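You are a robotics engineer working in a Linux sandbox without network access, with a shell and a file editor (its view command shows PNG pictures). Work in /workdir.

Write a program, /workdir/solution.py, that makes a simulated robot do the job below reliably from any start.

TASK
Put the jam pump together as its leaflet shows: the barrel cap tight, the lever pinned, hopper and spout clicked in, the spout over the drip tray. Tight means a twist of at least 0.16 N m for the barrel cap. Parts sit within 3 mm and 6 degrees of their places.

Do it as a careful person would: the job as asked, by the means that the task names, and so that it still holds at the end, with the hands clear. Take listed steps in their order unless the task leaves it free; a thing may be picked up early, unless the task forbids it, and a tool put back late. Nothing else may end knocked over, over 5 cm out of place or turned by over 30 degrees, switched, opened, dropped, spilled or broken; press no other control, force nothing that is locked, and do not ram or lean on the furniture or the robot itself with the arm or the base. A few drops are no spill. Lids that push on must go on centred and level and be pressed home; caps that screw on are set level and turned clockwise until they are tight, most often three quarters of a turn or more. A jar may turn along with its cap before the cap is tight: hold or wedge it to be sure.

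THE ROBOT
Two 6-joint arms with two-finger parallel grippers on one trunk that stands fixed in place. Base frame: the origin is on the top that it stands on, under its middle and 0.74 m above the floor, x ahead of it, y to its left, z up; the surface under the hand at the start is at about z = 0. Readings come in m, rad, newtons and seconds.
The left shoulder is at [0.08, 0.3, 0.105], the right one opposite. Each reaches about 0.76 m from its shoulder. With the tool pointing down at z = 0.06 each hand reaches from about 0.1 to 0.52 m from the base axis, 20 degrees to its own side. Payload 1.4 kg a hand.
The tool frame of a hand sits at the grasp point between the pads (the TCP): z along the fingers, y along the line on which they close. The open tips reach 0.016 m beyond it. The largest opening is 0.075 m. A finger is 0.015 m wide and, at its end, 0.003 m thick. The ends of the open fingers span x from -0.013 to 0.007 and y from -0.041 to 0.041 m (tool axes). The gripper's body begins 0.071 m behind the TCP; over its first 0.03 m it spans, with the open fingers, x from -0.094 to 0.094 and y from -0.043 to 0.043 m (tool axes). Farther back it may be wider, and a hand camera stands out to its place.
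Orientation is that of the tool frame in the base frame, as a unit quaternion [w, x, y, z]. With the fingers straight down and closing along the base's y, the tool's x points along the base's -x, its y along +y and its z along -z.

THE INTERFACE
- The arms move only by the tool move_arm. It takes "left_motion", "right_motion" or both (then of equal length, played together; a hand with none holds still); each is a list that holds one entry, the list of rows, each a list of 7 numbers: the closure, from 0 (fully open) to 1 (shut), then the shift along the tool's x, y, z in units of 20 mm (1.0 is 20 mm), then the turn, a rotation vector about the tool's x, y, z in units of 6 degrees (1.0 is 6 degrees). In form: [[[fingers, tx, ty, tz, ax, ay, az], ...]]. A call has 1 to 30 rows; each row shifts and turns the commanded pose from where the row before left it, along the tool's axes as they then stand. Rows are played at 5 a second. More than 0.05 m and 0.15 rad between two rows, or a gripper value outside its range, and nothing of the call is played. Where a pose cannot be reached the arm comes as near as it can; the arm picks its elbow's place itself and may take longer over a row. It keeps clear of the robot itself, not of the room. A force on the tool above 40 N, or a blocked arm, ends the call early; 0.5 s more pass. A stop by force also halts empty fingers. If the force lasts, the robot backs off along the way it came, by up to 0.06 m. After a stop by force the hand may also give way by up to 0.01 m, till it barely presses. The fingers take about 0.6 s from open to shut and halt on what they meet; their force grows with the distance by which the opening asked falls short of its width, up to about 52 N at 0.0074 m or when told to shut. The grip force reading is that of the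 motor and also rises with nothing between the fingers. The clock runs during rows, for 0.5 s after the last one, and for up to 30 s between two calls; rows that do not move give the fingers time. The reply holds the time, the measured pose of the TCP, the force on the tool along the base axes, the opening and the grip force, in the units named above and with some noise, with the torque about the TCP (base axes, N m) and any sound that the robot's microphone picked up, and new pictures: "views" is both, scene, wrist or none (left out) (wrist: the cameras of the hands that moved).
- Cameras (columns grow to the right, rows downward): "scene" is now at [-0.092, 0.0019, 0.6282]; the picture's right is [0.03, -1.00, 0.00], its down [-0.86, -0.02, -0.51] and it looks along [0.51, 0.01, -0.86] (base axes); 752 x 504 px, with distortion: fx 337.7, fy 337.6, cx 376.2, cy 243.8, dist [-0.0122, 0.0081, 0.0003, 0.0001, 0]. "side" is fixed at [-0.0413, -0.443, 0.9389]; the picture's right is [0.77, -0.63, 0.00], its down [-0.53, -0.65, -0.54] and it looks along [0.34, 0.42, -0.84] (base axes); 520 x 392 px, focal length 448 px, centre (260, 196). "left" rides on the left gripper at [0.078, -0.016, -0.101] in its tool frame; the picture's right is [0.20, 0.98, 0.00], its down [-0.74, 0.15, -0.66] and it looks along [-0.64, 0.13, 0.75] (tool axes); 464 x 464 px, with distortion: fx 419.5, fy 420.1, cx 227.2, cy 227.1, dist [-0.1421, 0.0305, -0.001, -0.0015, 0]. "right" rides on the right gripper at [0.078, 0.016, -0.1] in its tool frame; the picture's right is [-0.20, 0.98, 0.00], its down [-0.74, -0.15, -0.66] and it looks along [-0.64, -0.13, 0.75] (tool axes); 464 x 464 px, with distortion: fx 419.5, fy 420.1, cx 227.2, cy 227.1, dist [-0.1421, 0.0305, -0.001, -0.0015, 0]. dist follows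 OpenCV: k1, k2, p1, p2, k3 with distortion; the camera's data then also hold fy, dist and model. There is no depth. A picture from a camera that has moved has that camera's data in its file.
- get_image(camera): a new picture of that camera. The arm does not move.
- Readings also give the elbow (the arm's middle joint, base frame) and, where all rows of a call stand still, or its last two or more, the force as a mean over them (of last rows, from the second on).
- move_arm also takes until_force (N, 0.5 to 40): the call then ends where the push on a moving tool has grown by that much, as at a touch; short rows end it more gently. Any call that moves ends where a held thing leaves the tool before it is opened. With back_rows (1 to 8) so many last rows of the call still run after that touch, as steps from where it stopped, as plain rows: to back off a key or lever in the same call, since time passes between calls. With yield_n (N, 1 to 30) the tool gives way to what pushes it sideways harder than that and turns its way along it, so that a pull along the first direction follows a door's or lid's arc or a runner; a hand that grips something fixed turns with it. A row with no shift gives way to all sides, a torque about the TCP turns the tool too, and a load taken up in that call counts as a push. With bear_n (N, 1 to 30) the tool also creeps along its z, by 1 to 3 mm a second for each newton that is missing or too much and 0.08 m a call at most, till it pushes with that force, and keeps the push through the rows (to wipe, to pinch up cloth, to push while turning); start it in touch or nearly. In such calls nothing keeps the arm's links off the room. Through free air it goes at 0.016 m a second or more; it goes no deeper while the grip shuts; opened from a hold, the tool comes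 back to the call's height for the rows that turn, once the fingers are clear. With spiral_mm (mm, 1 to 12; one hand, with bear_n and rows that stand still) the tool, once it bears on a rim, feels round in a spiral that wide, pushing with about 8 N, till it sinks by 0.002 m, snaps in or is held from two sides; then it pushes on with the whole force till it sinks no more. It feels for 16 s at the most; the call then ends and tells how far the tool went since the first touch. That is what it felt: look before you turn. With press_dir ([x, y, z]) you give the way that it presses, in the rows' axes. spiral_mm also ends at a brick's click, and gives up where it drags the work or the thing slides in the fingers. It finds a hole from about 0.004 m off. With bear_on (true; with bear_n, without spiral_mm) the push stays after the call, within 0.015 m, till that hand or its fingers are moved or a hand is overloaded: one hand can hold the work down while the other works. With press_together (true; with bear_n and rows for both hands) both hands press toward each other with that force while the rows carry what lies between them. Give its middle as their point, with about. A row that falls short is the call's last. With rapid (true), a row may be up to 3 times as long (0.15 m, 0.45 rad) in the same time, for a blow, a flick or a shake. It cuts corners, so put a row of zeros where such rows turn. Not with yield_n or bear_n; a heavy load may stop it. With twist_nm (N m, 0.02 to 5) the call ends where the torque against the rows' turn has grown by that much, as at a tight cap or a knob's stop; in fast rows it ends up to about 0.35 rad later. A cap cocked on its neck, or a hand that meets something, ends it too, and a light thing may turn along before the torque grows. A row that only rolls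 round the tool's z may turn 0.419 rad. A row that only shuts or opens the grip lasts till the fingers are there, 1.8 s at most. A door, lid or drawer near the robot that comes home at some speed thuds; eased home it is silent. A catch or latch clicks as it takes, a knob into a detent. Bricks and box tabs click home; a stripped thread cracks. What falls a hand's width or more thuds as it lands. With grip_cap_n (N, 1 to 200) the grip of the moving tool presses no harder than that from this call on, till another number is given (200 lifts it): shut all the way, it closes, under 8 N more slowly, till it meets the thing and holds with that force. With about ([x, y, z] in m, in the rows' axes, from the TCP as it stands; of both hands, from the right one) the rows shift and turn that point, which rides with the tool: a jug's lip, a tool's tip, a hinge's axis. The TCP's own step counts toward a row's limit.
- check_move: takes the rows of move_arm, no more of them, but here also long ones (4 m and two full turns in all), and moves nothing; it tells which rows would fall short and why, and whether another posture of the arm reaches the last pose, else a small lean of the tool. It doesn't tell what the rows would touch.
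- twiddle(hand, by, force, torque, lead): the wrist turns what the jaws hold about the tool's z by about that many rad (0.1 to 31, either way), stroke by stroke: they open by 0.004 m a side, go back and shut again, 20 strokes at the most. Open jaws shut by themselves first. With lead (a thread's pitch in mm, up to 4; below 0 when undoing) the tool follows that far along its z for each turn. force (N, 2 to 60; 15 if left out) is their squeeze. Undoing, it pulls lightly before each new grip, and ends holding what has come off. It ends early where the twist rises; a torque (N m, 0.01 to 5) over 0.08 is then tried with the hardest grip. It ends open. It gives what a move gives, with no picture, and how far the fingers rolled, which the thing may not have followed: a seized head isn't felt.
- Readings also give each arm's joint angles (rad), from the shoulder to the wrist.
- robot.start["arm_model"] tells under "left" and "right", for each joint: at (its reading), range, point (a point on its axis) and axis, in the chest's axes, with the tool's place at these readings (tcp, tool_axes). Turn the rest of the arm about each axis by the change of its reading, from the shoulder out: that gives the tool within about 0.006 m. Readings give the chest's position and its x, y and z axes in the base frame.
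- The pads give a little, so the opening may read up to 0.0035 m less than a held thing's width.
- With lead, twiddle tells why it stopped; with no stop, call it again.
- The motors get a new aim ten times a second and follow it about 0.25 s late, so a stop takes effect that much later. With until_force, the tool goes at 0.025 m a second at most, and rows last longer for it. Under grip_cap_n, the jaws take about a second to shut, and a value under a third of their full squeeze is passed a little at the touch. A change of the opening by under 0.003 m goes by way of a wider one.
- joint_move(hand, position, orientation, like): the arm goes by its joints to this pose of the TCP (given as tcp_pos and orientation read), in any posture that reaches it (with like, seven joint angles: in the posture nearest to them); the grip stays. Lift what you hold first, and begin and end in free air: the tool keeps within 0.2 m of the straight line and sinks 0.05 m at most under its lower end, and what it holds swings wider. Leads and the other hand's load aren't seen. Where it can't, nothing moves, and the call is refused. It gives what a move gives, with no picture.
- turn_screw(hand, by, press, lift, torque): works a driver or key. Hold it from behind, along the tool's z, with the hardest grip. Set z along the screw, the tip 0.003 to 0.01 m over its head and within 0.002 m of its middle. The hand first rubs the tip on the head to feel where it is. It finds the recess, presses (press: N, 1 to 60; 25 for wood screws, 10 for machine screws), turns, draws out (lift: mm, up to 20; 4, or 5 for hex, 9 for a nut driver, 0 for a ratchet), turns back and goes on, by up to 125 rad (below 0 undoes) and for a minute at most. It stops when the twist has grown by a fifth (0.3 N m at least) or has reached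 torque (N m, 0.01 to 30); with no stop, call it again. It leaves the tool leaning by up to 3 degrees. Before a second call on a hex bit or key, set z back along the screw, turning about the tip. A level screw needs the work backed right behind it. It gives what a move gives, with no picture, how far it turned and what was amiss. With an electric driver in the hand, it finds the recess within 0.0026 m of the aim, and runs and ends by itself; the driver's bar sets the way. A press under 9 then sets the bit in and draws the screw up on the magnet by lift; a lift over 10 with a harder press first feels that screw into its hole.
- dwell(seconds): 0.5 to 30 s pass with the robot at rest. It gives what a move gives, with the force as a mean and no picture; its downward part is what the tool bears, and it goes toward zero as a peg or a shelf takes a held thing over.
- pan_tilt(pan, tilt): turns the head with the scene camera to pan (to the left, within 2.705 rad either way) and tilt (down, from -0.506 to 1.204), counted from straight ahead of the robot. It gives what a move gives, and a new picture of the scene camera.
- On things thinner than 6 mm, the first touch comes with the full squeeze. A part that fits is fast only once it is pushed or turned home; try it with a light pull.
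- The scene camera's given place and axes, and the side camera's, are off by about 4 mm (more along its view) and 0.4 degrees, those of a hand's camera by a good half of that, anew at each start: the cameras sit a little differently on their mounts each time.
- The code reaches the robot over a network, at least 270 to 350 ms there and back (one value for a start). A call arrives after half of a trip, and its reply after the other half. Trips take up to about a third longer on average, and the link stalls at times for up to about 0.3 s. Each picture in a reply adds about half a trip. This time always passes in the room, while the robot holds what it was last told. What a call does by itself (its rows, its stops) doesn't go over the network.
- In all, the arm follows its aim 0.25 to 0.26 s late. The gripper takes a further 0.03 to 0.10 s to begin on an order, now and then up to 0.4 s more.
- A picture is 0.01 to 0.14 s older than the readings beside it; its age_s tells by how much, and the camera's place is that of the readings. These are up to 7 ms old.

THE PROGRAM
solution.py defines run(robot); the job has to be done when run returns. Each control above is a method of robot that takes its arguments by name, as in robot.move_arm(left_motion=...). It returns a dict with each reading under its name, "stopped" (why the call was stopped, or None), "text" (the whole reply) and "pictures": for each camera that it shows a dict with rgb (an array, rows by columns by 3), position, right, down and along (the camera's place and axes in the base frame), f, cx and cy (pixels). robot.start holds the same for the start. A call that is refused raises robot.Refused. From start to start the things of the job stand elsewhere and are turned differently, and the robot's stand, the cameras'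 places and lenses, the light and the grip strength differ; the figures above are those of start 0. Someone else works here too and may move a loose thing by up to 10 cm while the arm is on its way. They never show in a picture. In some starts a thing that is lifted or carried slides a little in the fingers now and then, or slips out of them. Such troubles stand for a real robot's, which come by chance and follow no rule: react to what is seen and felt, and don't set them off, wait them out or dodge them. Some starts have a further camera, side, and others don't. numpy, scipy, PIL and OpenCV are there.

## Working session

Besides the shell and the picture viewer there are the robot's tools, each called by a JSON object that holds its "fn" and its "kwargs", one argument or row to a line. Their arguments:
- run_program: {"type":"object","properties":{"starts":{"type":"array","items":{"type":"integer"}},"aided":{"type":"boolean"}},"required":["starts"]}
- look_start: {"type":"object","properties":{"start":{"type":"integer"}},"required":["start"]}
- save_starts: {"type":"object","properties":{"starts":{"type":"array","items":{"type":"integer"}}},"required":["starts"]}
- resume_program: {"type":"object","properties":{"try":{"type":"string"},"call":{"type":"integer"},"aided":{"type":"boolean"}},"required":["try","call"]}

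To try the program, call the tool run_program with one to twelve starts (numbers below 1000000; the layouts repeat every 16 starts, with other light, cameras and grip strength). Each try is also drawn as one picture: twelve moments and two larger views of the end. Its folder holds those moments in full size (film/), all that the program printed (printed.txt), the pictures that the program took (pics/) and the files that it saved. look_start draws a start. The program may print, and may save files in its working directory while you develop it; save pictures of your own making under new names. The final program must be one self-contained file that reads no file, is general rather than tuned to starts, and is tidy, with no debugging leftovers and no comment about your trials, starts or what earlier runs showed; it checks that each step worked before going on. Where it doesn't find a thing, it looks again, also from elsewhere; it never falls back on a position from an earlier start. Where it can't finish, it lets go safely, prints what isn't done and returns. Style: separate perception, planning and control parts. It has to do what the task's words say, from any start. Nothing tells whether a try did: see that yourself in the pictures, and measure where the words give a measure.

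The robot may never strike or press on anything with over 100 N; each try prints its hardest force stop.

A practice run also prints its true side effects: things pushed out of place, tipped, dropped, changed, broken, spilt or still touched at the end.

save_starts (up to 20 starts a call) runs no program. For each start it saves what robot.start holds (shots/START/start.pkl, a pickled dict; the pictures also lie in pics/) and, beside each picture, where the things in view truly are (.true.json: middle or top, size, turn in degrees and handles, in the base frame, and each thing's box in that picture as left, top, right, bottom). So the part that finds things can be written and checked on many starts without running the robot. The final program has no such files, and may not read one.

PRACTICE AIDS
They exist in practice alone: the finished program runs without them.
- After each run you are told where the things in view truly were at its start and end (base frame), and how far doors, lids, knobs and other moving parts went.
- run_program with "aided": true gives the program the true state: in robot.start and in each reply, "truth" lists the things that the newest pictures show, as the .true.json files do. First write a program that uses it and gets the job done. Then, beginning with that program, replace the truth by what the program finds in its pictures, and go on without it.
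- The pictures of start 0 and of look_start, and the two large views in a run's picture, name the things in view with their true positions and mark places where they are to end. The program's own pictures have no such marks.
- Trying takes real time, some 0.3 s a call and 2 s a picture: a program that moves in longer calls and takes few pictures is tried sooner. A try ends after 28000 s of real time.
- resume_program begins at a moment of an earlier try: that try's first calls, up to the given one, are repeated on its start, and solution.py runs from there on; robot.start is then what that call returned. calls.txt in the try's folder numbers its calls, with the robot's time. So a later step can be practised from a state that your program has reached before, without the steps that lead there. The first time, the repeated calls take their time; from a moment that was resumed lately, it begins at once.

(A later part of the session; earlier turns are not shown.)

{"fn": "run_program", "kwargs": {
  "starts": [96,97,98,99,100,101,102,103,105,106,108,109],
  "aided": true
}}

```text
start 96: the program ran to its end; ended at 1370 s after 721 calls; force stops 0; side effects: none; picture: runs/022_start96/film.png
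truly, at the start (base frame, m): jam pump base middle [0.371, 0.003, 0.083], turned -85.0 degrees; drip tray middle [0.195, 0.117, 0.009], turned -170.0 degrees; valve ball middle [0.475, 0.181, 0.008], turned -167.0 degrees; valve cage middle [0.21, 0.344, 0.015], turned 125.0 degrees; pump piston middle [0.183, 0.005, 0.04], turned -113.0 degrees; pump lever middle [0.462, -0.309, 0.009], turned 100.0 degrees; hinge pin middle [0.274, -0.15, 0.01], turned -84.0 degrees; hopper lid middle [0.386, 0.327, 0.017], turned -109.0 degrees; barrel cap middle [0.253, -0.271, 0.009], turned 104.0 degrees; filling spout middle [0.123, 0.206, 0.021], turned -39.0 degrees; jam hopper middle [0.348, 0.186, 0.052], turned -81.0 degrees; sliding lid middle [0.364, 0.446, 0.014], turned -90.0 degrees; sliding lid middle [0.264, 0.446, 0.014], turned -90.0 degrees; sliding lid middle [0.364, 0.542, 0.014], turned -90.0 degrees; sliding lid middle [0.264, 0.542, 0.014], turned -90.0 degrees; leaflet middle [0.629, 0.02, 0.133], turned -90.0 degrees
truly, at the end (base frame, m): jam pump base middle [0.371, 0.003, 0.083], turned -85.0 degrees; drip tray middle [0.308, 0.011, 0.02], turned -85.0 degrees; valve cage middle [0.42, 0.06, 0.093], turned -11.0 degrees; pump piston middle [0.38, -0.048, 0.1], turned -138.0 degrees; pump lever middle [0.385, -0.047, 0.149], turned 95.0 degrees; hinge pin middle [0.456, -0.05, 0.149], turned 9.0 degrees; hopper lid middle [0.419, 0.06, 0.192], turned -134.0 degrees; barrel cap middle [0.38, -0.048, 0.108], turned 169.0 degrees; filling spout middle [0.334, 0.014, 0.083], turned -85.0 degrees; jam hopper middle [0.42, 0.06, 0.13], turned -90.0 degrees
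Trying again: the cage slipped out of the left hand.
Trying again: the lever slipped out of the right hand.
Trying again: the lever slipped out of the right hand.
Trying again: the lever is not home.
The jam pump is put together.

start 97: the program ran to its end; ended at 1336 s after 639 calls; force stops 0; side effects: none; picture: runs/022_start97/film.png
truly, at the start (base frame, m): jam pump base middle [0.319, 0.053, 0.083], turned -84.0 degrees; drip tray middle [0.127, -0.05, 0.009], turned 101.0 degrees; valve ball middle [0.075, 0.047, 0.008], turned 90.0 degrees; valve cage middle [0.216, 0.415, 0.015], turned 14.0 degrees; pump piston middle [0.306, -0.161, 0.04], turned -83.0 degrees; pump lever middle [0.319, -0.263, 0.009], turned 59.0 degrees; hinge pin middle [0.206, -0.184, 0.01], turned -100.0 degrees; hopper lid middle [0.363, 0.381, 0.017], turned 173.0 degrees; barrel cap middle [0.382, -0.162, 0.009], turned 166.0 degrees; filling spout middle [0.289, 0.268, 0.021], turned -2.0 degrees; jam hopper middle [0.381, 0.231, 0.052], turned -96.0 degrees; sliding lid middle [0.314, 0.496, 0.014], turned -90.0 degrees; sliding lid middle [0.214, 0.496, 0.014], turned -90.0 degrees; leaflet middle [0.565, 0.015, 0.133], turned -87.0 degrees; sliding lid middle [0.314, 0.592, 0.014], turned -90.0 degrees; sliding lid middle [0.214, 0.592, 0.014], turned -90.0 degrees
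truly, at the end (base frame, m): jam pump base middle [0.319, 0.053, 0.083], turned -84.0 degrees; drip tray middle [0.256, 0.059, 0.02], turned 96.0 degrees; valve cage middle [0.367, 0.11, 0.093], turned -100.0 degrees; pump piston middle [0.33, 0.002, 0.1], turned -61.0 degrees; pump lever middle [0.334, 0.003, 0.149], turned -83.0 degrees; hinge pin middle [0.405, 0.001, 0.149], turned 21.0 degrees; hopper lid middle [0.363, 0.381, 0.017], turned 173.0 degrees; barrel cap middle [0.329, 0.002, 0.108], turned 41.0 degrees; filling spout middle [0.301, 0.114, 0.067], turned 140.0 degrees; jam hopper middle [0.381, 0.231, 0.052], turned -96.0 degrees
Trying again: the cap slipped out of the right hand.
Trying again: the spout slipped out of the left hand.
Trying again: the spout is not where it was.
Trying again: the spout is not where it was.
Trying again: the spout is not where it was.
Trying again: the spout is not where it was.
Trying again: the spout is not where it was.
Trying again: the spout is not where it was.
Trying again: the spout is not where it was.
Stopped, because the spout is not where it was. Not done: spout, hopper, lid.

start 98: the program ran to its end; ended at 1773 s after 840 calls; force stops 0; side effects: none; picture: runs/022_start98/film.png
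truly, at the start (base frame, m): jam pump base middle [0.36, 0.02, 0.083], turned -90.0 degrees; drip tray middle [0.227, 0.309, 0.009], turned 31.0 degrees; valve ball middle [0.475, 0.222, 0.008], turned -146.0 degrees; valve cage middle [0.181, 0.059, 0.015], turned 73.0 degrees; pump piston middle [0.166, -0.144, 0.04], turned 157.0 degrees; pump lever middle [0.486, -0.075, 0.009], turned -176.0 degrees; hinge pin middle [0.213, -0.064, 0.01], turned -92.0 degrees; hopper lid middle [0.488, 0.321, 0.017], turned 58.0 degrees; barrel cap middle [0.331, -0.188, 0.009], turned 4.0 degrees; filling spout middle [0.433, -0.161, 0.021], turned 9.0 degrees; jam hopper middle [0.396, 0.189, 0.052], turned -86.0 degrees; sliding lid middle [0.364, 0.446, 0.014], turned -90.0 degrees; sliding lid middle [0.264, 0.446, 0.014], turned -90.0 degrees; sliding lid middle [0.364, 0.542, 0.014], turned -90.0 degrees; sliding lid middle [0.264, 0.542, 0.014], turned -90.0 degrees; leaflet middle [0.629, 0.02, 0.133], turned -90.0 degrees
truly, at the end (base frame, m): jam pump base middle [0.36, 0.02, 0.083], turned -90.0 degrees; drip tray middle [0.298, 0.034, 0.02], turned -90.0 degrees; valve cage middle [0.414, 0.072, 0.093], turned 104.0 degrees; pump piston middle [0.365, -0.032, 0.1], turned -175.0 degrees; pump lever middle [0.37, -0.031, 0.149], turned -90.0 degrees; hinge pin middle [0.44, -0.041, 0.149], turned -3.0 degrees; hopper lid middle [0.415, 0.072, 0.192], turned 106.0 degrees; barrel cap middle [0.365, -0.032, 0.108], turned 39.0 degrees; filling spout middle [0.324, 0.034, 0.083], turned -89.0 degrees; jam hopper middle [0.414, 0.072, 0.13], turned -102.0 degrees
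Trying again: the ball slipped out of the left hand.
Trying again: the lever slipped out of the right hand.
Trying again: the lever slipped out of the right hand.
Trying again: the pin slipped out of the right hand.
Trying again: the pin is not where it was.
Trying again: the lid slipped out of the left hand.
Trying again: the lid slipped out of the left hand.
The jam pump is put together.

start 99: the program ran to its end; ended at 2431 s after 847 calls; force stops 0; side effects: none; picture: runs/022_start99/film.png
truly, at the start (base frame, m): jam pump base middle [0.366, 0.115, 0.083], turned -87.0 degrees; drip tray middle [0.105, 0.12, 0.009], turned 85.0 degrees; valve ball middle [0.188, 0.1, 0.008], turned 78.0 degrees; valve cage middle [0.227, 0.203, 0.015], turned 3.0 degrees; pump piston middle [0.181, -0.129, 0.04], turned -157.0 degrees; pump lever middle [0.428, -0.149, 0.009], turned -139.0 degrees; hinge pin middle [0.283, -0.064, 0.01], turned -86.0 degrees; hopper lid middle [0.368, 0.423, 0.017], turned 14.0 degrees; barrel cap middle [0.317, -0.246, 0.009], turned 104.0 degrees; filling spout middle [0.151, 0.292, 0.021], turned -35.0 degrees; jam hopper middle [0.433, 0.291, 0.052], turned 161.0 degrees; sliding lid middle [0.364, 0.546, 0.014], turned -90.0 degrees; leaflet middle [0.629, 0.12, 0.133], turned -90.0 degrees; sliding lid middle [0.264, 0.546, 0.014], turned -90.0 degrees; sliding lid middle [0.364, 0.642, 0.014], turned -90.0 degrees; sliding lid middle [0.264, 0.642, 0.014], turned -90.0 degrees
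truly, at the end (base frame, m): jam pump base middle [0.366, 0.115, 0.083], turned -87.0 degrees; drip tray middle [0.301, 0.125, 0.02], turned 93.0 degrees; valve cage middle [0.416, 0.17, 0.093], turned -8.0 degrees; pump piston middle [0.373, 0.064, 0.1], turned -3.0 degrees; pump lever middle [0.378, 0.064, 0.149], turned -87.0 degrees; hinge pin middle [0.449, 0.058, 0.149], turned 17.0 degrees; hopper lid middle [0.368, 0.423, 0.017], turned 14.0 degrees; barrel cap middle [0.373, 0.064, 0.108], turned 139.0 degrees; filling spout middle [0.334, 0.16, 0.048], turned -32.0 degrees; jam hopper middle [0.433, 0.291, 0.052], turned 161.0 degrees
Trying again: the piston slipped out of the left hand.
Trying again: the spout slipped out of the left hand.
Trying again: the spout is not where it was.
Trying again: the spout is not where it was.
Trying again: the spout is not where it was.
Trying again: the spout is not where it was.
Trying again: the spout is not where it was.
Trying again: the spout is not where it was.
Trying again: the spout is not where it was.
Stopped, because the spout is not where it was. Not done: spout, hopper, lid.

start 100: the program ran to its end; ended at 1258 s after 609 calls; force stops 0; side effects: none; picture: runs/022_start100/film.png
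truly, at the start (base frame, m): jam pump base middle [0.36, 0.02, 0.083], turned -90.0 degrees; drip tray middle [0.103, -0.054, 0.009], turned -92.0 degrees; valve ball middle [0.212, 0.084, 0.008], turned 40.0 degrees; valve cage middle [0.225, 0.342, 0.015], turned 75.0 degrees; pump piston middle [0.358, -0.135, 0.04], turned -102.0 degrees; pump lever middle [0.487, -0.081, 0.009], turned -1.0 degrees; hinge pin middle [0.195, -0.186, 0.01], turned -119.0 degrees; hopper lid middle [0.381, 0.331, 0.017], turned -164.0 degrees; barrel cap middle [0.38, -0.262, 0.009], turned 63.0 degrees; filling spout middle [0.15, 0.168, 0.021], turned 139.0 degrees; jam hopper middle [0.462, 0.187, 0.052], turned 171.0 degrees; sliding lid middle [0.364, 0.446, 0.014], turned -90.0 degrees; sliding lid middle [0.264, 0.446, 0.014], turned -90.0 degrees; sliding lid middle [0.364, 0.542, 0.014], turned -90.0 degrees; sliding lid middle [0.264, 0.542, 0.014], turned -90.0 degrees; leaflet middle [0.629, 0.02, 0.133], turned -90.0 degrees
truly, at the end (base frame, m): jam pump base middle [0.36, 0.02, 0.083], turned -90.0 degrees; drip tray middle [0.296, 0.033, 0.02], turned -90.0 degrees; valve ball middle [0.414, 0.071, 0.068], turned 70.0 degrees; valve cage middle [0.414, 0.072, 0.093], turned -30.0 degrees; pump piston middle [0.365, -0.032, 0.1], turned -87.0 degrees; pump lever middle [0.37, -0.032, 0.149], turned -90.0 degrees; hinge pin middle [0.44, -0.042, 0.149], turned 15.0 degrees; hopper lid middle [0.381, 0.331, 0.017], turned -164.0 degrees; barrel cap middle [0.365, -0.032, 0.108], turned -32.0 degrees; filling spout middle [0.324, 0.034, 0.083], turned -91.0 degrees; jam hopper middle [0.371, 0.187, 0.043], turned -22.0 degrees
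Trying again: the cap slipped out of the right hand.
Trying again: the hopper slipped out of the left hand.
Trying again: there is no way to move the hopper.
Trying again: there is no way to move the hopper.
Trying again: there is no way to move the hopper.
Trying again: there is no way to move the hopper.
Trying again: there is no way to move the hopper.
Trying again: there is no way to move the hopper.
Trying again: there is no way to move the hopper.
Stopped, because there is no way to move the hopper. Not done: hopper, lid.

start 101: the program ran to its end; ended at 800 s after 227 calls; force stops 0; side effects: none; picture: runs/022_start101/film.png
truly, at the start (base frame, m): jam pump base middle [0.391, -0.074, 0.083], turned -99.0 degrees; drip tray middle [0.194, -0.133, 0.009], turned -123.0 degrees; valve ball middle [0.18, 0.213, 0.008], turned -154.0 degrees; valve cage middle [0.432, 0.319, 0.015], turned 171.0 degrees; pump piston middle [0.16, -0.033, 0.04], turned 21.0 degrees; pump lever middle [0.455, -0.319, 0.009], turned 13.0 degrees; hinge pin middle [0.253, -0.252, 0.01], turned -128.0 degrees; hopper lid middle [0.179, 0.114, 0.017], turned 113.0 degrees; barrel cap middle [0.373, -0.298, 0.009], turned 170.0 degrees; filling spout middle [0.528, 0.196, 0.021], turned 70.0 degrees; jam hopper middle [0.399, 0.155, 0.052], turned 93.0 degrees; sliding lid middle [0.364, 0.346, 0.014], turned -90.0 degrees; sliding lid middle [0.264, 0.346, 0.014], turned -90.0 degrees; sliding lid middle [0.364, 0.442, 0.014], turned -90.0 degrees; sliding lid middle [0.264, 0.442, 0.014], turned -90.0 degrees; leaflet middle [0.622, -0.095, 0.133], turned -90.0 degrees
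truly, at the end (base frame, m): jam pump base middle [0.391, -0.074, 0.083], turned -99.0 degrees; drip tray middle [0.268, -0.089, 0.017], turned -99.0 degrees; valve ball middle [0.18, 0.213, 0.008], turned -154.0 degrees; valve cage middle [0.432, 0.319, 0.015], turned 171.0 degrees; pump piston middle [0.16, -0.033, 0.04], turned 21.0 degrees; pump lever middle [0.455, -0.319, 0.009], turned 13.0 degrees; hinge pin middle [0.253, -0.252, 0.01], turned -128.0 degrees; hopper lid middle [0.179, 0.114, 0.017], turned 113.0 degrees; barrel cap middle [0.373, -0.298, 0.009], turned 170.0 degrees; filling spout middle [0.528, 0.196, 0.021], turned 70.0 degrees; jam hopper middle [0.399, 0.155, 0.052], turned 93.0 degrees; sliding lid middle [0.264, 0.346, 0.014], turned -90.0 degrees; sliding lid middle [0.364, 0.346, 0.014], turned -90.0 degrees
Trying again: the tray slipped out of the left hand.
Trying again: the tray is not where it was.
Trying again: the tray is not where it was.
Trying again: the tray is not where it was.
Trying again: the tray is not where it was.
Trying again: the tray is not where it was.
Trying again: the tray is not where it was.
Trying again: the tray is not where it was.
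Stopped, because the tray is not where it was. Not done: tray, ball, cage, piston, cap, lever, pin, spout, hopper, lid.

start 102: the program ran to its end; ended at 1390 s after 751 calls; force stops 0; side effects: none; picture: runs/022_start102/film.png
truly, at the start (base frame, m): jam pump base middle [0.401, -0.093, 0.083], turned -80.0 degrees; drip tray middle [0.18, -0.162, 0.009], turned -137.0 degrees; valve ball middle [0.289, 0.204, 0.008], turned 51.0 degrees; valve cage middle [0.105, 0.128, 0.015], turned 84.0 degrees; pump piston middle [0.24, 0.047, 0.04], turned 71.0 degrees; pump lever middle [0.456, -0.363, 0.009], turned 12.0 degrees; hinge pin middle [0.25, -0.314, 0.01], turned -86.0 degrees; hopper lid middle [0.392, 0.221, 0.017], turned -98.0 degrees; barrel cap middle [0.281, -0.432, 0.009], turned -2.0 degrees; filling spout middle [0.144, 0.036, 0.021], turned -120.0 degrees; jam hopper middle [0.395, 0.095, 0.052], turned -94.0 degrees; sliding lid middle [0.364, 0.346, 0.014], turned -90.0 degrees; sliding lid middle [0.264, 0.346, 0.014], turned -90.0 degrees; sliding lid middle [0.364, 0.442, 0.014], turned -90.0 degrees; sliding lid middle [0.264, 0.442, 0.014], turned -90.0 degrees; leaflet middle [0.629, -0.08, 0.133], turned -90.0 degrees
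truly, at the end (base frame, m): jam pump base middle [0.401, -0.093, 0.083], turned -80.0 degrees; drip tray middle [0.338, -0.091, 0.02], turned -80.0 degrees; valve cage middle [0.446, -0.033, 0.093], turned 18.0 degrees; pump piston middle [0.415, -0.144, 0.1], turned 36.0 degrees; pump lever middle [0.419, -0.143, 0.149], turned -80.0 degrees; hinge pin middle [0.49, -0.14, 0.149], turned 24.0 degrees; hopper lid middle [0.446, -0.033, 0.192], turned -118.0 degrees; barrel cap middle [0.415, -0.144, 0.108], turned 71.0 degrees; filling spout middle [0.364, -0.084, 0.083], turned -83.0 degrees; jam hopper middle [0.446, -0.033, 0.13], turned -106.0 degrees; sliding lid middle [0.364, 0.346, 0.014], turned -90.0 degrees; sliding lid middle [0.263, 0.348, 0.014], turned -88.0 degrees; sliding lid middle [0.364, 0.442, 0.014], turned -90.0 degrees
Trying again: the ball slipped out of the right hand.
Trying again: the cap slipped out of the right hand.
Trying again: the spout is not home.
Trying again: the hopper slipped out of the right hand.
The jam pump is put together.

start 103: the program ran to its end; ended at 2787 s after 1048 calls; force stops 0; side effects: none; picture: runs/022_start103/film.png
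truly, at the start (base frame, m): jam pump base middle [0.36, 0.02, 0.083], turned -90.0 degrees; drip tray middle [0.18, 0.039, 0.009], turned 103.0 degrees; valve ball middle [0.369, 0.309, 0.008], turned 92.0 degrees; valve cage middle [0.493, 0.105, 0.015], turned -10.0 degrees; pump piston middle [0.119, -0.096, 0.04], turned -150.0 degrees; pump lever middle [0.419, -0.23, 0.009], turned -154.0 degrees; hinge pin middle [0.31, -0.201, 0.01], turned -80.0 degrees; hopper lid middle [0.179, 0.279, 0.017], turned -99.0 degrees; barrel cap middle [0.17, -0.219, 0.009], turned -39.0 degrees; filling spout middle [0.494, 0.225, 0.021], turned 173.0 degrees; jam hopper middle [0.415, 0.197, 0.052], turned -88.0 degrees; sliding lid middle [0.364, 0.446, 0.014], turned -90.0 degrees; sliding lid middle [0.264, 0.446, 0.014], turned -90.0 degrees; sliding lid middle [0.264, 0.542, 0.014], turned -90.0 degrees; leaflet middle [0.628, 0.042, 0.133], turned -90.0 degrees; frozen cocoa dough roll middle [0.245, 0.665, 0.024], turned 50.0 degrees
truly, at the end (base frame, m): jam pump base middle [0.36, 0.02, 0.083], turned -90.0 degrees; drip tray middle [0.297, 0.033, 0.02], turned 90.0 degrees; valve ball middle [0.414, 0.071, 0.068], turned 49.0 degrees; valve cage middle [0.414, 0.072, 0.093], turned -8.0 degrees; pump piston middle [0.365, -0.032, 0.1], turned -107.0 degrees; pump lever middle [0.369, -0.032, 0.149], turned -90.0 degrees; hinge pin middle [0.44, -0.041, 0.149], turned -179.0 degrees; hopper lid middle [0.179, 0.279, 0.017], turned -99.0 degrees; barrel cap middle [0.365, -0.032, 0.108], turned 36.0 degrees; filling spout middle [0.294, 0.06, 0.03], turned 38.0 degrees; jam hopper middle [0.166, 0.002, 0.052], turned -151.0 degrees
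Trying again: the cage slipped out of the left hand.
Trying again: the cage is not where it was.
Trying again: the lever slipped out of the right hand.
Trying again: the pin slipped out of the right hand.
Trying again: the spout slipped out of the left hand.
Trying again: the spout is not where it was.
Trying again: the spout is not where it was.
Trying again: the spout is not where it was.
Trying again: the spout is not where it was.
Trying again: the spout is not where it was.
Trying again: the spout is not where it was.
Trying again: the spout is not where it was.
Stopped, because the spout is not where it was. Not done: spout, hopper, lid.

start 105: the program ran to its end; ended at 1998 s after 880 calls; force stops 0; side effects: none; picture: runs/022_start105/film.png
truly, at the start (base frame, m): jam pump base middle [0.374, 0.041, 0.083], turned -94.0 degrees; drip tray middle [0.176, 0.184, 0.009], turned -136.0 degrees; valve ball middle [0.447, 0.419, 0.008], turned 95.0 degrees; valve cage middle [0.162, 0.306, 0.015], turned -33.0 degrees; pump piston middle [0.403, -0.25, 0.04], turned 57.0 degrees; pump lever middle [0.163, -0.116, 0.009], turned 4.0 degrees; hinge pin middle [0.257, -0.18, 0.01], turned -121.0 degrees; hopper lid middle [0.365, 0.354, 0.017], turned -88.0 degrees; barrel cap middle [0.343, -0.137, 0.009], turned -79.0 degrees; filling spout middle [0.23, 0.002, 0.021], turned 17.0 degrees; jam hopper middle [0.382, 0.226, 0.052], turned -77.0 degrees; sliding lid middle [0.364, 0.496, 0.014], turned -90.0 degrees; sliding lid middle [0.264, 0.496, 0.014], turned -90.0 degrees; leaflet middle [0.606, 0.08, 0.133], turned -94.0 degrees; sliding lid middle [0.364, 0.592, 0.014], turned -90.0 degrees; sliding lid middle [0.264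, 0.592, 0.014], turned -90.0 degrees
truly, at the end (base frame, m): jam pump base middle [0.374, 0.041, 0.083], turned -94.0 degrees; drip tray middle [0.313, 0.06, 0.02], turned 86.0 degrees; valve ball middle [0.431, 0.089, 0.068], turned 46.0 degrees; valve cage middle [0.432, 0.088, 0.093], turned -22.0 degrees; pump piston middle [0.375, -0.012, 0.1], turned -47.0 degrees; pump lever middle [0.133, 0.002, 0.009], turned -28.0 degrees; hinge pin middle [0.257, -0.18, 0.01], turned -121.0 degrees; hopper lid middle [0.365, 0.354, 0.017], turned -88.0 degrees; barrel cap middle [0.375, -0.011, 0.108], turned -67.0 degrees; filling spout middle [0.23, 0.002, 0.021], turned 17.0 degrees; jam hopper middle [0.382, 0.226, 0.052], turned -77.0 degrees
Trying again: the tray is not home.
Trying again: the tray is not where it was.
Trying again: the piston slipped out of the right hand.
Trying again: the lever slipped out of the right hand.
Trying again: the lever slipped out of the right hand.
Trying again: the lever is not where it was.
Trying again: the lever is not where it was.
Trying again: the lever is not where it was.
Trying again: the lever is not where it was.
Trying again: the lever is not where it was.
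Trying again: the lever is not where it was.
Stopped, because the lever sticks on its way in. Not done: lever, pin, spout, hopper, lid.

start 106: the program ran to its end; ended at 1425 s after 715 calls; force stops 0; side effects: none; picture: runs/022_start106/film.png
truly, at the start (base frame, m): jam pump base middle [0.356, 0.008, 0.083], turned -86.0 degrees; drip tray middle [0.143, 0.054, 0.009], turned -124.0 degrees; valve ball middle [0.426, 0.283, 0.008], turned 128.0 degrees; valve cage middle [0.177, 0.315, 0.015], turned -62.0 degrees; pump piston middle [0.44, -0.136, 0.04], turned -145.0 degrees; pump lever middle [0.492, -0.274, 0.009], turned 14.0 degrees; hinge pin middle [0.352, -0.19, 0.01], turned -84.0 degrees; hopper lid middle [0.331, 0.322, 0.017], turned -96.0 degrees; barrel cap middle [0.19, -0.097, 0.009], turned 35.0 degrees; filling spout middle [0.192, 0.226, 0.021], turned 169.0 degrees; jam hopper middle [0.403, 0.18, 0.052], turned -88.0 degrees; sliding lid middle [0.364, 0.446, 0.014], turned -90.0 degrees; sliding lid middle [0.264, 0.446, 0.014], turned -90.0 degrees; sliding lid middle [0.264, 0.542, 0.014], turned -90.0 degrees; leaflet middle [0.588, 0.039, 0.133], turned -87.0 degrees; frozen cocoa dough roll middle [0.245, 0.665, 0.024], turned 50.0 degrees
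truly, at the end (base frame, m): jam pump base middle [0.356, 0.008, 0.083], turned -86.0 degrees; drip tray middle [0.293, 0.017, 0.02], turned -86.0 degrees; valve ball middle [0.406, 0.063, 0.068], turned 3.0 degrees; valve cage middle [0.407, 0.063, 0.093], turned -132.0 degrees; pump piston middle [0.365, -0.043, 0.1], turned -142.0 degrees; pump lever middle [0.368, -0.044, 0.149], turned -86.0 degrees; hinge pin middle [0.439, -0.048, 0.149], turned 18.0 degrees; hopper lid middle [0.406, 0.063, 0.192], turned -138.0 degrees; barrel cap middle [0.364, -0.044, 0.108], turned 27.0 degrees; filling spout middle [0.319, 0.02, 0.083], turned -87.0 degrees; jam hopper middle [0.406, 0.063, 0.13], turned -99.0 degrees
Trying again: the tray is not where it was.
Trying again: the spout slipped out of the left hand.
Trying again: the spout is not home.
The jam pump is put together.

start 108: the program ran to its end; ended at 1261 s after 604 calls; force stops 0; side effects: none; picture: runs/022_start108/film.png
truly, at the start (base frame, m): jam pump base middle [0.383, 0.041, 0.083], turned -88.0 degrees; drip tray middle [0.214, -0.028, 0.009], turned 168.0 degrees; valve ball middle [0.172, 0.2, 0.008], turned -152.0 degrees; valve cage middle [0.172, 0.418, 0.015], turned 3.0 degrees; pump piston middle [0.244, 0.116, 0.04], turned -162.0 degrees; pump lever middle [0.104, -0.113, 0.009], turned 168.0 degrees; hinge pin middle [0.336, -0.208, 0.01], turned -108.0 degrees; hopper lid middle [0.402, 0.375, 0.017], turned 166.0 degrees; barrel cap middle [0.409, -0.12, 0.009], turned 61.0 degrees; filling spout middle [0.283, 0.375, 0.021], turned 107.0 degrees; jam hopper middle [0.362, 0.215, 0.052], turned -100.0 degrees; sliding lid middle [0.264,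 0.496, 0.014], turned -90.0 degrees; leaflet middle [0.627, 0.105, 0.133], turned -91.0 degrees; sliding lid middle [0.364, 0.592, 0.014], turned -90.0 degrees; sliding lid middle [0.264, 0.592, 0.014], turned -90.0 degrees
truly, at the end (base frame, m): jam pump base middle [0.383, 0.041, 0.083], turned -88.0 degrees; drip tray middle [0.321, 0.052, 0.02], turned -88.0 degrees; valve ball middle [0.435, 0.095, 0.068], turned -178.0 degrees; valve cage middle [0.435, 0.095, 0.093], turned -115.0 degrees; pump piston middle [0.39, -0.011, 0.1], turned -160.0 degrees; pump lever middle [0.394, -0.011, 0.149], turned -88.0 degrees; hinge pin middle [0.466, -0.017, 0.149], turned 16.0 degrees; hopper lid middle [0.402, 0.375, 0.017], turned 166.0 degrees; barrel cap middle [0.39, -0.011, 0.108], turned 63.0 degrees; filling spout middle [0.347, 0.053, 0.083], turned -87.0 degrees; jam hopper middle [0.435, 0.095, 0.13], turned -16.0 degrees
Trying again: the hopper slipped out of the left hand.
Trying again: there is no way to move the lid.
Trying again: there is no way to move the lid.
Trying again: there is no way to move the lid.
Trying again: there is no way to move the lid.
Trying again: there is no way to move the lid.
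Trying again: there is no way to move the lid.
Trying again: there is no way to move the lid.
Trying again: there is no way to move the lid.
Stopped, because there is no way to move the lid. Not done: lid.

start 109: the program ran to its end; ended at 1616 s after 803 calls; force stops 0; side effects: none; picture: runs/022_start109/film.png
truly, at the start (base frame, m): jam pump base middle [0.25, 0.161, 0.083], turned -94.0 degrees; drip tray middle [-0.046, 0.234, 0.009], turned -16.0 degrees; valve ball middle [0.281, 0.426, 0.008], turned 5.0 degrees; valve cage middle [0.098, 0.46, 0.015], turned 5.0 degrees; pump piston middle [0.33, -0.019, 0.04], turned 151.0 degrees; pump lever middle [-0.084, 0.069, 0.009], turned -9.0 degrees; hinge pin middle [0.092, 0.086, 0.01], turned -67.0 degrees; hopper lid middle [0.374, 0.486, 0.017], turned -46.0 degrees; barrel cap middle [0.243, -0.046, 0.009], turned -133.0 degrees; filling spout middle [-0.045, 0.483, 0.021], turned 1.0 degrees; jam hopper middle [0.225, 0.332, 0.052], turned -93.0 degrees; sliding lid middle [0.214, 0.596, 0.014], turned -90.0 degrees; sliding lid middle [0.214, 0.692, 0.014], turned -90.0 degrees; sliding lid middle [0.114, 0.596, 0.014], turned -90.0 degrees; sliding lid middle [0.114, 0.692, 0.014], turned -90.0 degrees; frozen cocoa dough roll middle [0.095, 0.815, 0.024], turned 50.0 degrees
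truly, at the end (base frame, m): jam pump base middle [0.25, 0.161, 0.083], turned -94.0 degrees; drip tray middle [0.189, 0.18, 0.02], turned -94.0 degrees; valve ball middle [0.308, 0.209, 0.068], turned -46.0 degrees; valve cage middle [0.307, 0.209, 0.093], turned -28.0 degrees; pump piston middle [0.252, 0.109, 0.1], turned 162.0 degrees; pump lever middle [0.256, 0.108, 0.149], turned -93.0 degrees; hinge pin middle [0.326, 0.095, 0.149], turned 9.0 degrees; hopper lid middle [0.374, 0.486, 0.017], turned -46.0 degrees; barrel cap middle [0.252, 0.109, 0.108], turned -117.0 degrees; filling spout middle [0.217, -0.062, 0.008], turned 9.0 degrees; jam hopper middle [0.225, 0.332, 0.052], turned -93.0 degrees; leaflet middle [0.483, 0.172, 0.133], turned -91.0 degrees
Trying again: the tray is not where it was.
Trying again: the ball slipped out of the left hand.
Trying again: the lever slipped out of the left hand.
Trying again: the spout slipped out of the left hand.
Trying again: the spout is not where it was.
Trying again: there is no way to move the spout.
Trying again: there is no way to move the spout.
Trying again: there is no way to move the spout.
Trying again: there is no way to move the spout.
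Trying again: there is no way to move the spout.
Trying again: there is no way to move the spout.
Stopped, because there is no way to move the spout. Not done: spout, hopper, lid.
```

```bash
cd /workdir; for s in 96 97 98 99 100 101 102 103 105 106 108 109; do echo == $s; grep -E "INJECTED|TROUBLE|LOSE|TEXT.*(left the|thud|force|block)" runs/022_start$s/log.txt | cut -c1-220 | head -14; done
```

```text
== 96
 127   INJECTED DROP cage at [404.3 189.3 168.5] over base [ 49.6 180.2 168.4]
 128 TROUBLE the cage slipped out of the left hand
 129   LOSE cage {'name': 'valve cage', 'centre': [0.435, 0.279, 0.015], 'size': [0.035, 0.035, 0.03], 'yaw': -15.0, 'tilt': 0, 'foot_top_z': [0.0, 0.03]}
 353    TEXT stopped in row 5 (right hand): the held thing left the tool; the commanded pose is now the measured one
 353 TROUBLE the lever slipped out of the right hand
 354   LOSE lever {'name': 'pump lever', 'centre': [0.456, -0.288, 0.008], 'size': [0.018, 0.163, 0.018], 'yaw': 14.0, 'tilt': 90, 'foot_top_z': [-0.003, 0.019]}
 376   INJECTED DROP lever at [527.1 -99.9 264.4] over base [ 146.8 -118.7  264.2]
 377 TROUBLE the lever slipped out of the right hand
 378   LOSE lever {'name': 'pump lever', 'centre': [0.491, -0.078, 0.008], 'size': [0.018, 0.163, 0.018], 'yaw': -95.0, 'tilt': 90, 'foot_top_z': [-0.003, 0.019]}
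 487 TROUBLE the lever is not home
== 97
 216    TEXT heard: thud
 216   INJECTED DROP cap at [329.7 -53.3 181.4] over base [  -0.  -106.9  181.3]
 217 TROUBLE the cap slipped out of the right hand
 218   LOSE cap {'name': 'barrel cap', 'centre': [0.242, -0.08, 0.009], 'size': [0.05, 0.05, 0.018], 'yaw': 27.0, 'tilt': 180, 'foot_top_z': [0.0, 0.018]}
 510   INJECTED DROP spout at [282.1 202.1 123. ] over base [-18.3 151.9 123. ]
 511 TROUBLE the spout slipped out of the left hand
 512   LOSE spout {'name': 'filling spout', 'centre': [0.26, 0.193, 0.007], 'size': [0.022, 0.073, 0.041], 'yaw': -54.0, 'tilt': 75, 'foot_top_z': [-0.017, 0.031]}
 541 TROUBLE the spout is not where it was
 550 TROUBLE the spout is not where it was
 560 TROUBLE the spout is not where it was
 570 TROUBLE the spout is not where it was
 580 TROUBLE the spout is not where it was
 589 TROUBLE the spout is not where it was
 598 TROUBLE the spout is not where it was
== 98
 102   INJECTED DROP ball at [493.3 245.5  90.3] over base [133.9 227.2  90.1]
 103 TROUBLE the ball slipped out of the left hand
 104   LOSE ball {'name': 'valve ball', 'centre': [0.485, 0.232, 0.008], 'size': [0.016, 0.016, 0.016], 'yaw': -150.0, 'tilt': 6, 'foot_top_z': [-0.001, 0.017]}
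 357    TEXT stopped in row 7 (right hand): the held thing left the tool; the commanded pose is now the measured one
 357 TROUBLE the lever slipped out of the right hand
 358   LOSE lever {'name': 'pump lever', 'centre': [0.492, -0.079, 0.009], 'size': [0.018, 0.163, 0.018], 'yaw': -175.0, 'tilt': 0, 'foot_top_z': [0.0, 0.018]}
 382    TEXT stopped in row 16 (right hand): the held thing left the tool; the commanded pose is now the measured one
 382 TROUBLE the lever slipped out of the right hand
 383   LOSE lever {'name': 'pump lever', 'centre': [0.442, -0.104, 0.008], 'size': [0.018, 0.163, 0.018], 'yaw': 31.0, 'tilt': 90, 'foot_top_z': [-0.003, 0.019]}
 387   LOSE spout {'name': 'filling spout', 'centre': [0.423, -0.179, 0.008], 'size': [0.022, 0.073, 0.041], 'yaw': -53.0, 'tilt': 90, 'foot_top_z': [-0.008, 0.023]}
 483    TEXT heard: thud
 483   INJECTED DROP pin at [ 439.5 -135.5  156.6] over base [  79.1 -153.7  156.2]
 484 TROUBLE the pin slipped out of the right hand
 485   LOSE pin {'name': 'hinge pin', 'centre': [0.409, -0.105, 0.01], 'size': [0.019, 0.022, 0.055], 'yaw': -23.0, 'tilt': 90, 'foot_top_z': [-0.005, 0.024]}
== 99
 179   INJECTED DROP piston at [327.5  -4.8 195.8] over base [ -41.7 -119.8  195.7]
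 180 TROUBLE the piston slipped out of the left hand
 181   LOSE piston {'name': 'pump piston', 'centre': [0.228, -0.034, 0.01], 'size': [0.026, 0.026, 0.08], 'yaw': -158.0, 'tilt': 97, 'foot_top_z': [-0.01, 0.029]}
 507   INJECTED DROP spout at [354.3 133.8 145.9] over base [ -8.2  17.3 145.8]
 508 TROUBLE the spout slipped out of the left hand
 509   LOSE spout {'name': 'filling spout', 'centre': [0.334, 0.16, 0.048], 'size': [0.022, 0.073, 0.041], 'yaw': -32.0, 'tilt': 80, 'foot_top_z': [0.006, 0.089]}
 555 TROUBLE the spout is not where it was
 555   LOSE spout {'name': 'filling spout', 'centre': [0.334, 0.16, 0.048], 'size': [0.022, 0.073, 0.041], 'yaw': -32.0, 'tilt': 80, 'foot_top_z': [0.006, 0.089]}
 599 TROUBLE the spout is not where it was
 599   LOSE spout {'name': 'filling spout', 'centre': [0.334, 0.16, 0.048], 'size': [0.022, 0.073, 0.041], 'yaw': -32.0, 'tilt': 80, 'foot_top_z': [0.006, 0.089]}
 638 TROUBLE the spout is not where it was
 638   LOSE spout {'name': 'filling spout', 'centre': [0.334, 0.16, 0.048], 'size': [0.022, 0.073, 0.041], 'yaw': -32.0, 'tilt': 80, 'foot_top_z': [0.006, 0.089]}
 680 TROUBLE the spout is not where it was
 680   LOSE spout {'name': 'filling spout', 'centre': [0.334, 0.16, 0.048], 'size': [0.022, 0.073, 0.041], 'yaw': -32.0, 'tilt': 80, 'foot_top_z': [0.006, 0.089]}
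== 100
 242   INJECTED DROP cap at [364.1 -37.7 193.4] over base [ -1.2 -58.4 193.4]
 243 TROUBLE the cap slipped out of the right hand
 244   LOSE cap {'name': 'barrel cap', 'centre': [0.363, -0.164, 0.009], 'size': [0.05, 0.05, 0.018], 'yaw': -86.0, 'tilt': 180, 'foot_top_z': [0.0, 0.018]}
 589   INJECTED DROP hopper at [440.8 125.2 242.7] over base [ 76.9 104.3 242.5]
 590 TROUBLE the hopper slipped out of the left hand
 591   LOSE hopper {'name': 'jam hopper', 'centre': [0.371, 0.187, 0.043], 'size': [0.094, 0.092, 0.104], 'yaw': -22.0, 'tilt': 71, 'foot_top_z': [-0.024, 0.109]}
 600 TROUBLE there is no way to move the hopper
 601 TROUBLE there is no way to move the hopper
 602 TROUBLE there is no way to move the hopper
 603 TROUBLE there is no way to move the hopper
 604 TROUBLE there is no way to move the hopper
 605 TROUBLE there is no way to move the hopper
 606 TROUBLE there is no way to move the hopper
 607 TROUBLE there is no way to move the hopper
== 101
  57   INJECTED DROP tray at [314.5 -30.2  90.2] over base [-83.7  31.8  90.2]
  58 TROUBLE the tray slipped out of the left hand
  59   LOSE tray {'name': 'drip tray', 'centre': [0.268, -0.089, 0.017], 'size': [0.096, 0.052, 0.017], 'yaw': -99.0, 'tilt': 20, 'foot_top_z': [0.0, 0.034]}
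 114 TROUBLE the tray is not where it was
 114   LOSE tray {'name': 'drip tray', 'centre': [0.268, -0.089, 0.017], 'size': [0.096, 0.052, 0.017], 'yaw': -99.0, 'tilt': 20, 'foot_top_z': [0.0, 0.034]}
 126 TROUBLE the tray is not where it was
 126   LOSE tray {'name': 'drip tray', 'centre': [0.268, -0.089, 0.017], 'size': [0.096, 0.052, 0.017], 'yaw': -99.0, 'tilt': 20, 'foot_top_z': [0.0, 0.034]}
 141 TROUBLE the tray is not where it was
 141   LOSE tray {'name': 'drip tray', 'centre': [0.268, -0.089, 0.017], 'size': [0.096, 0.052, 0.017], 'yaw': -99.0, 'tilt': 20, 'foot_top_z': [0.0, 0.034]}
 159 TROUBLE the tray is not where it was
 159   LOSE tray {'name': 'drip tray', 'centre': [0.268, -0.089, 0.017], 'size': [0.096, 0.052, 0.017], 'yaw': -99.0, 'tilt': 20, 'foot_top_z': [0.0, 0.034]}
 175 TROUBLE the tray is not where it was
 175   LOSE tray {'name': 'drip tray', 'centre': [0.268, -0.089, 0.017], 'size': [0.096, 0.052, 0.017], 'yaw': -99.0, 'tilt': 20, 'foot_top_z': [0.0, 0.034]}
 191 TROUBLE the tray is not where it was
== 102
 123   INJECTED DROP ball at [290.1 147.2 133.6] over base [-73.1 256.7 133.3]
 124 TROUBLE the ball slipped out of the right hand
 125   LOSE ball {'name': 'valve ball', 'centre': [0.306, 0.167, 0.008], 'size': [0.016, 0.016, 0.016], 'yaw': 101.0, 'tilt': 84, 'foot_top_z': [-0.002, 0.018]}
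 263    TEXT heard: thud
 263   INJECTED DROP cap at [ 396.8 -284.4  175.1] over base [ -38.3 -187.5  175. ]
 264 TROUBLE the cap slipped out of the right hand
 265   LOSE cap {'name': 'barrel cap', 'centre': [0.425, -0.257, 0.009], 'size': [0.05, 0.05, 0.018], 'yaw': 31.0, 'tilt': 0, 'foot_top_z': [0.0, 0.018]}
 603 TROUBLE the spout is not home
 649   INJECTED DROP hopper at [450.7 -47.5 243.1] over base [ 54.5  37.4 242.9]
 650 TROUBLE the hopper slipped out of the right hand
 651   LOSE hopper {'name': 'jam hopper', 'centre': [0.412, 0.058, 0.052], 'size': [0.094, 0.092, 0.104], 'yaw': -101.0, 'tilt': 0, 'foot_top_z': [0.0, 0.104]}
== 103
 150    TEXT heard: thud
 150   INJECTED DROP cage at [435.9  64.4 189.7] over base [ 73.4  46.2 189.5]
 151 TROUBLE the cage slipped out of the left hand
 152   LOSE cage {'name': 'valve cage', 'centre': [0.511, 0.094, 0.015], 'size': [0.035, 0.035, 0.03], 'yaw': 7.0, 'tilt': 0, 'foot_top_z': [0.0, 0.03]}
 166 TROUBLE the cage is not where it was
 166   LOSE cage {'name': 'valve cage', 'centre': [0.489, 0.114, 0.015], 'size': [0.035, 0.035, 0.03], 'yaw': 7.0, 'tilt': 0, 'foot_top_z': [0.0, 0.03]}
 409    TEXT heard: thud | stopped in row 7 (right hand): the held thing left the tool; the commanded pose is now the measured one
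 409 TROUBLE the lever slipped out of the right hand
 410   LOSE lever {'name': 'pump lever', 'centre': [0.401, -0.227, 0.009], 'size': [0.018, 0.163, 0.018], 'yaw': -124.0, 'tilt': 0, 'foot_top_z': [0.0, 0.018]}
 484   INJECTED DROP pin at [ 431.4 -151.3  144.3] over base [  68.7 -169.5  144.1]
 485 TROUBLE the pin slipped out of the right hand
 486   LOSE pin {'name': 'hinge pin', 'centre': [0.378, -0.218, 0.028], 'size': [0.019, 0.022, 0.055], 'yaw': 70.0, 'tilt': 180, 'foot_top_z': [0.0, 0.055]}
 638   INJECTED DROP spout at [458.2 161.7 119.9] over base [ 95.8 143.5 119.6]
 639 TROUBLE the spout slipped out of the left hand
== 105
  80 TROUBLE the tray is not home
  91 TROUBLE the tray is not where it was
  91   LOSE tray {'name': 'drip tray', 'centre': [0.313, 0.06, 0.02], 'size': [0.096, 0.052, 0.017], 'yaw': 86.0, 'tilt': 0, 'foot_top_z': [0.011, 0.028]}
 240    TEXT heard: thud
 240   INJECTED DROP piston at [383.4 -46.7 209.8] over base [ 17.9 -85.3 209.7]
 241 TROUBLE the piston slipped out of the right hand
 242   LOSE piston {'name': 'pump piston', 'centre': [0.391, -0.184, 0.01], 'size': [0.026, 0.026, 0.08], 'yaw': -128.0, 'tilt': 97, 'foot_top_z': [-0.008, 0.028]}
 477    TEXT stopped in row 5 (right hand): the held thing left the tool; the commanded pose is now the measured one
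 477 TROUBLE the lever slipped out of the right hand
 478   LOSE lever {'name': 'pump lever', 'centre': [0.162, -0.122, 0.009], 'size': [0.018, 0.163, 0.018], 'yaw': 4.0, 'tilt': 0, 'foot_top_z': [0.0, 0.018]}
 502    TEXT heard: thud
 502   INJECTED DROP lever at [278.5 -55.1 192.3] over base [ -86.  -101.5  192.3]
 503 TROUBLE the lever slipped out of the right hand
 504   LOSE lever {'name': 'pump lever', 'centre': [0.257, -0.077, 0.017], 'size': [0.018, 0.163, 0.018], 'yaw': -41.0, 'tilt': 7, 'foot_top_z': [-0.001, 0.034]}
== 106
  53 TROUBLE the tray is not where it was
  53   LOSE tray {'name': 'drip tray', 'centre': [0.195, 0.127, 0.009], 'size': [0.096, 0.052, 0.017], 'yaw': -124.0, 'tilt': 0, 'foot_top_z': [0.0, 0.017]}
 525   INJECTED DROP spout at [270.7 134.1 138.4] over base [-77.5 133.3 138.3]
 526 TROUBLE the spout slipped out of the left hand
 527   LOSE spout {'name': 'filling spout', 'centre': [0.182, 0.178, 0.008], 'size': [0.022, 0.073, 0.041], 'yaw': 31.0, 'tilt': 90, 'foot_top_z': [-0.008, 0.023]}
 599 TROUBLE the spout is not home
== 108
 503   INJECTED DROP hopper at [424.3 101.3 238.1] over base [ 43.4  59.7 237.9]
 504 TROUBLE the hopper slipped out of the left hand
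 505   LOSE hopper {'name': 'jam hopper', 'centre': [0.33, 0.267, 0.042], 'size': [0.094, 0.092, 0.104], 'yaw': 136.0, 'tilt': 71, 'foot_top_z': [-0.028, 0.111]}
 530   LOSE lid {'name': 'hopper lid', 'centre': [0.402, 0.375, 0.017], 'size': [0.096, 0.096, 0.033], 'yaw': 166.0, 'tilt': 0, 'foot_top_z': [0.0, 0.033]}
 595 TROUBLE there is no way to move the lid
 596 TROUBLE there is no way to move the lid
 597 TROUBLE there is no way to move the lid
 598 TROUBLE there is no way to move the lid
 599 TROUBLE there is no way to move the lid
 600 TROUBLE there is no way to move the lid
 601 TROUBLE there is no way to move the lid
 602 TROUBLE there is no way to move the lid
 603 TROUBLE there is no way to move the lid
== 109
  90 TROUBLE the tray is not where it was
  90   LOSE tray {'name': 'drip tray', 'centre': [0.113, -0.112, 0.009], 'size': [0.096, 0.052, 0.017], 'yaw': 120.0, 'tilt': 0, 'foot_top_z': [0.0, 0.017]}
 273    TEXT heard: thud
 273   INJECTED DROP ball at [305.9 215.3 149. ] over base [ 51.8  59.6 148.9]
 274 TROUBLE the ball slipped out of the left hand
 275   LOSE ball {'name': 'valve ball', 'centre': [0.241, 0.443, 0.008], 'size': [0.016, 0.016, 0.016], 'yaw': -7.0, 'tilt': 75, 'foot_top_z': [-0.005, 0.021]}
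 279   LOSE spout {'name': 'filling spout', 'centre': [-0.045, 0.483, 0.021], 'size': [0.022, 0.073, 0.041], 'yaw': 1.0, 'tilt': 0, 'foot_top_z': [0.0, 0.041]}
 544    TEXT heard: thud
 544   INJECTED DROP lever at [-129.9   78.   256.2] over base [-373.9 -106.8  256.2]
 545 TROUBLE the lever slipped out of the left hand
 546   LOSE lever {'name': 'pump lever', 'centre': [-0.119, 0.054, 0.009], 'size': [0.018, 0.163, 0.018], 'yaw': 5.0, 'tilt': 0, 'foot_top_z': [0.0, 0.018]}
 697   INJECTED DROP spout at [223.2 473.2 134.8] over base [-48.8 311.5 134.6]
 698 TROUBLE the spout slipped out of the left hand
 699   LOSE spout {'name': 'filling spout', 'centre': [0.085, 0.589, 0.008], 'size': [0.022, 0.073, 0.041], 'yaw': -101.0, 'tilt': 90, 'foot_top_z': [-0.008, 0.023]}
```

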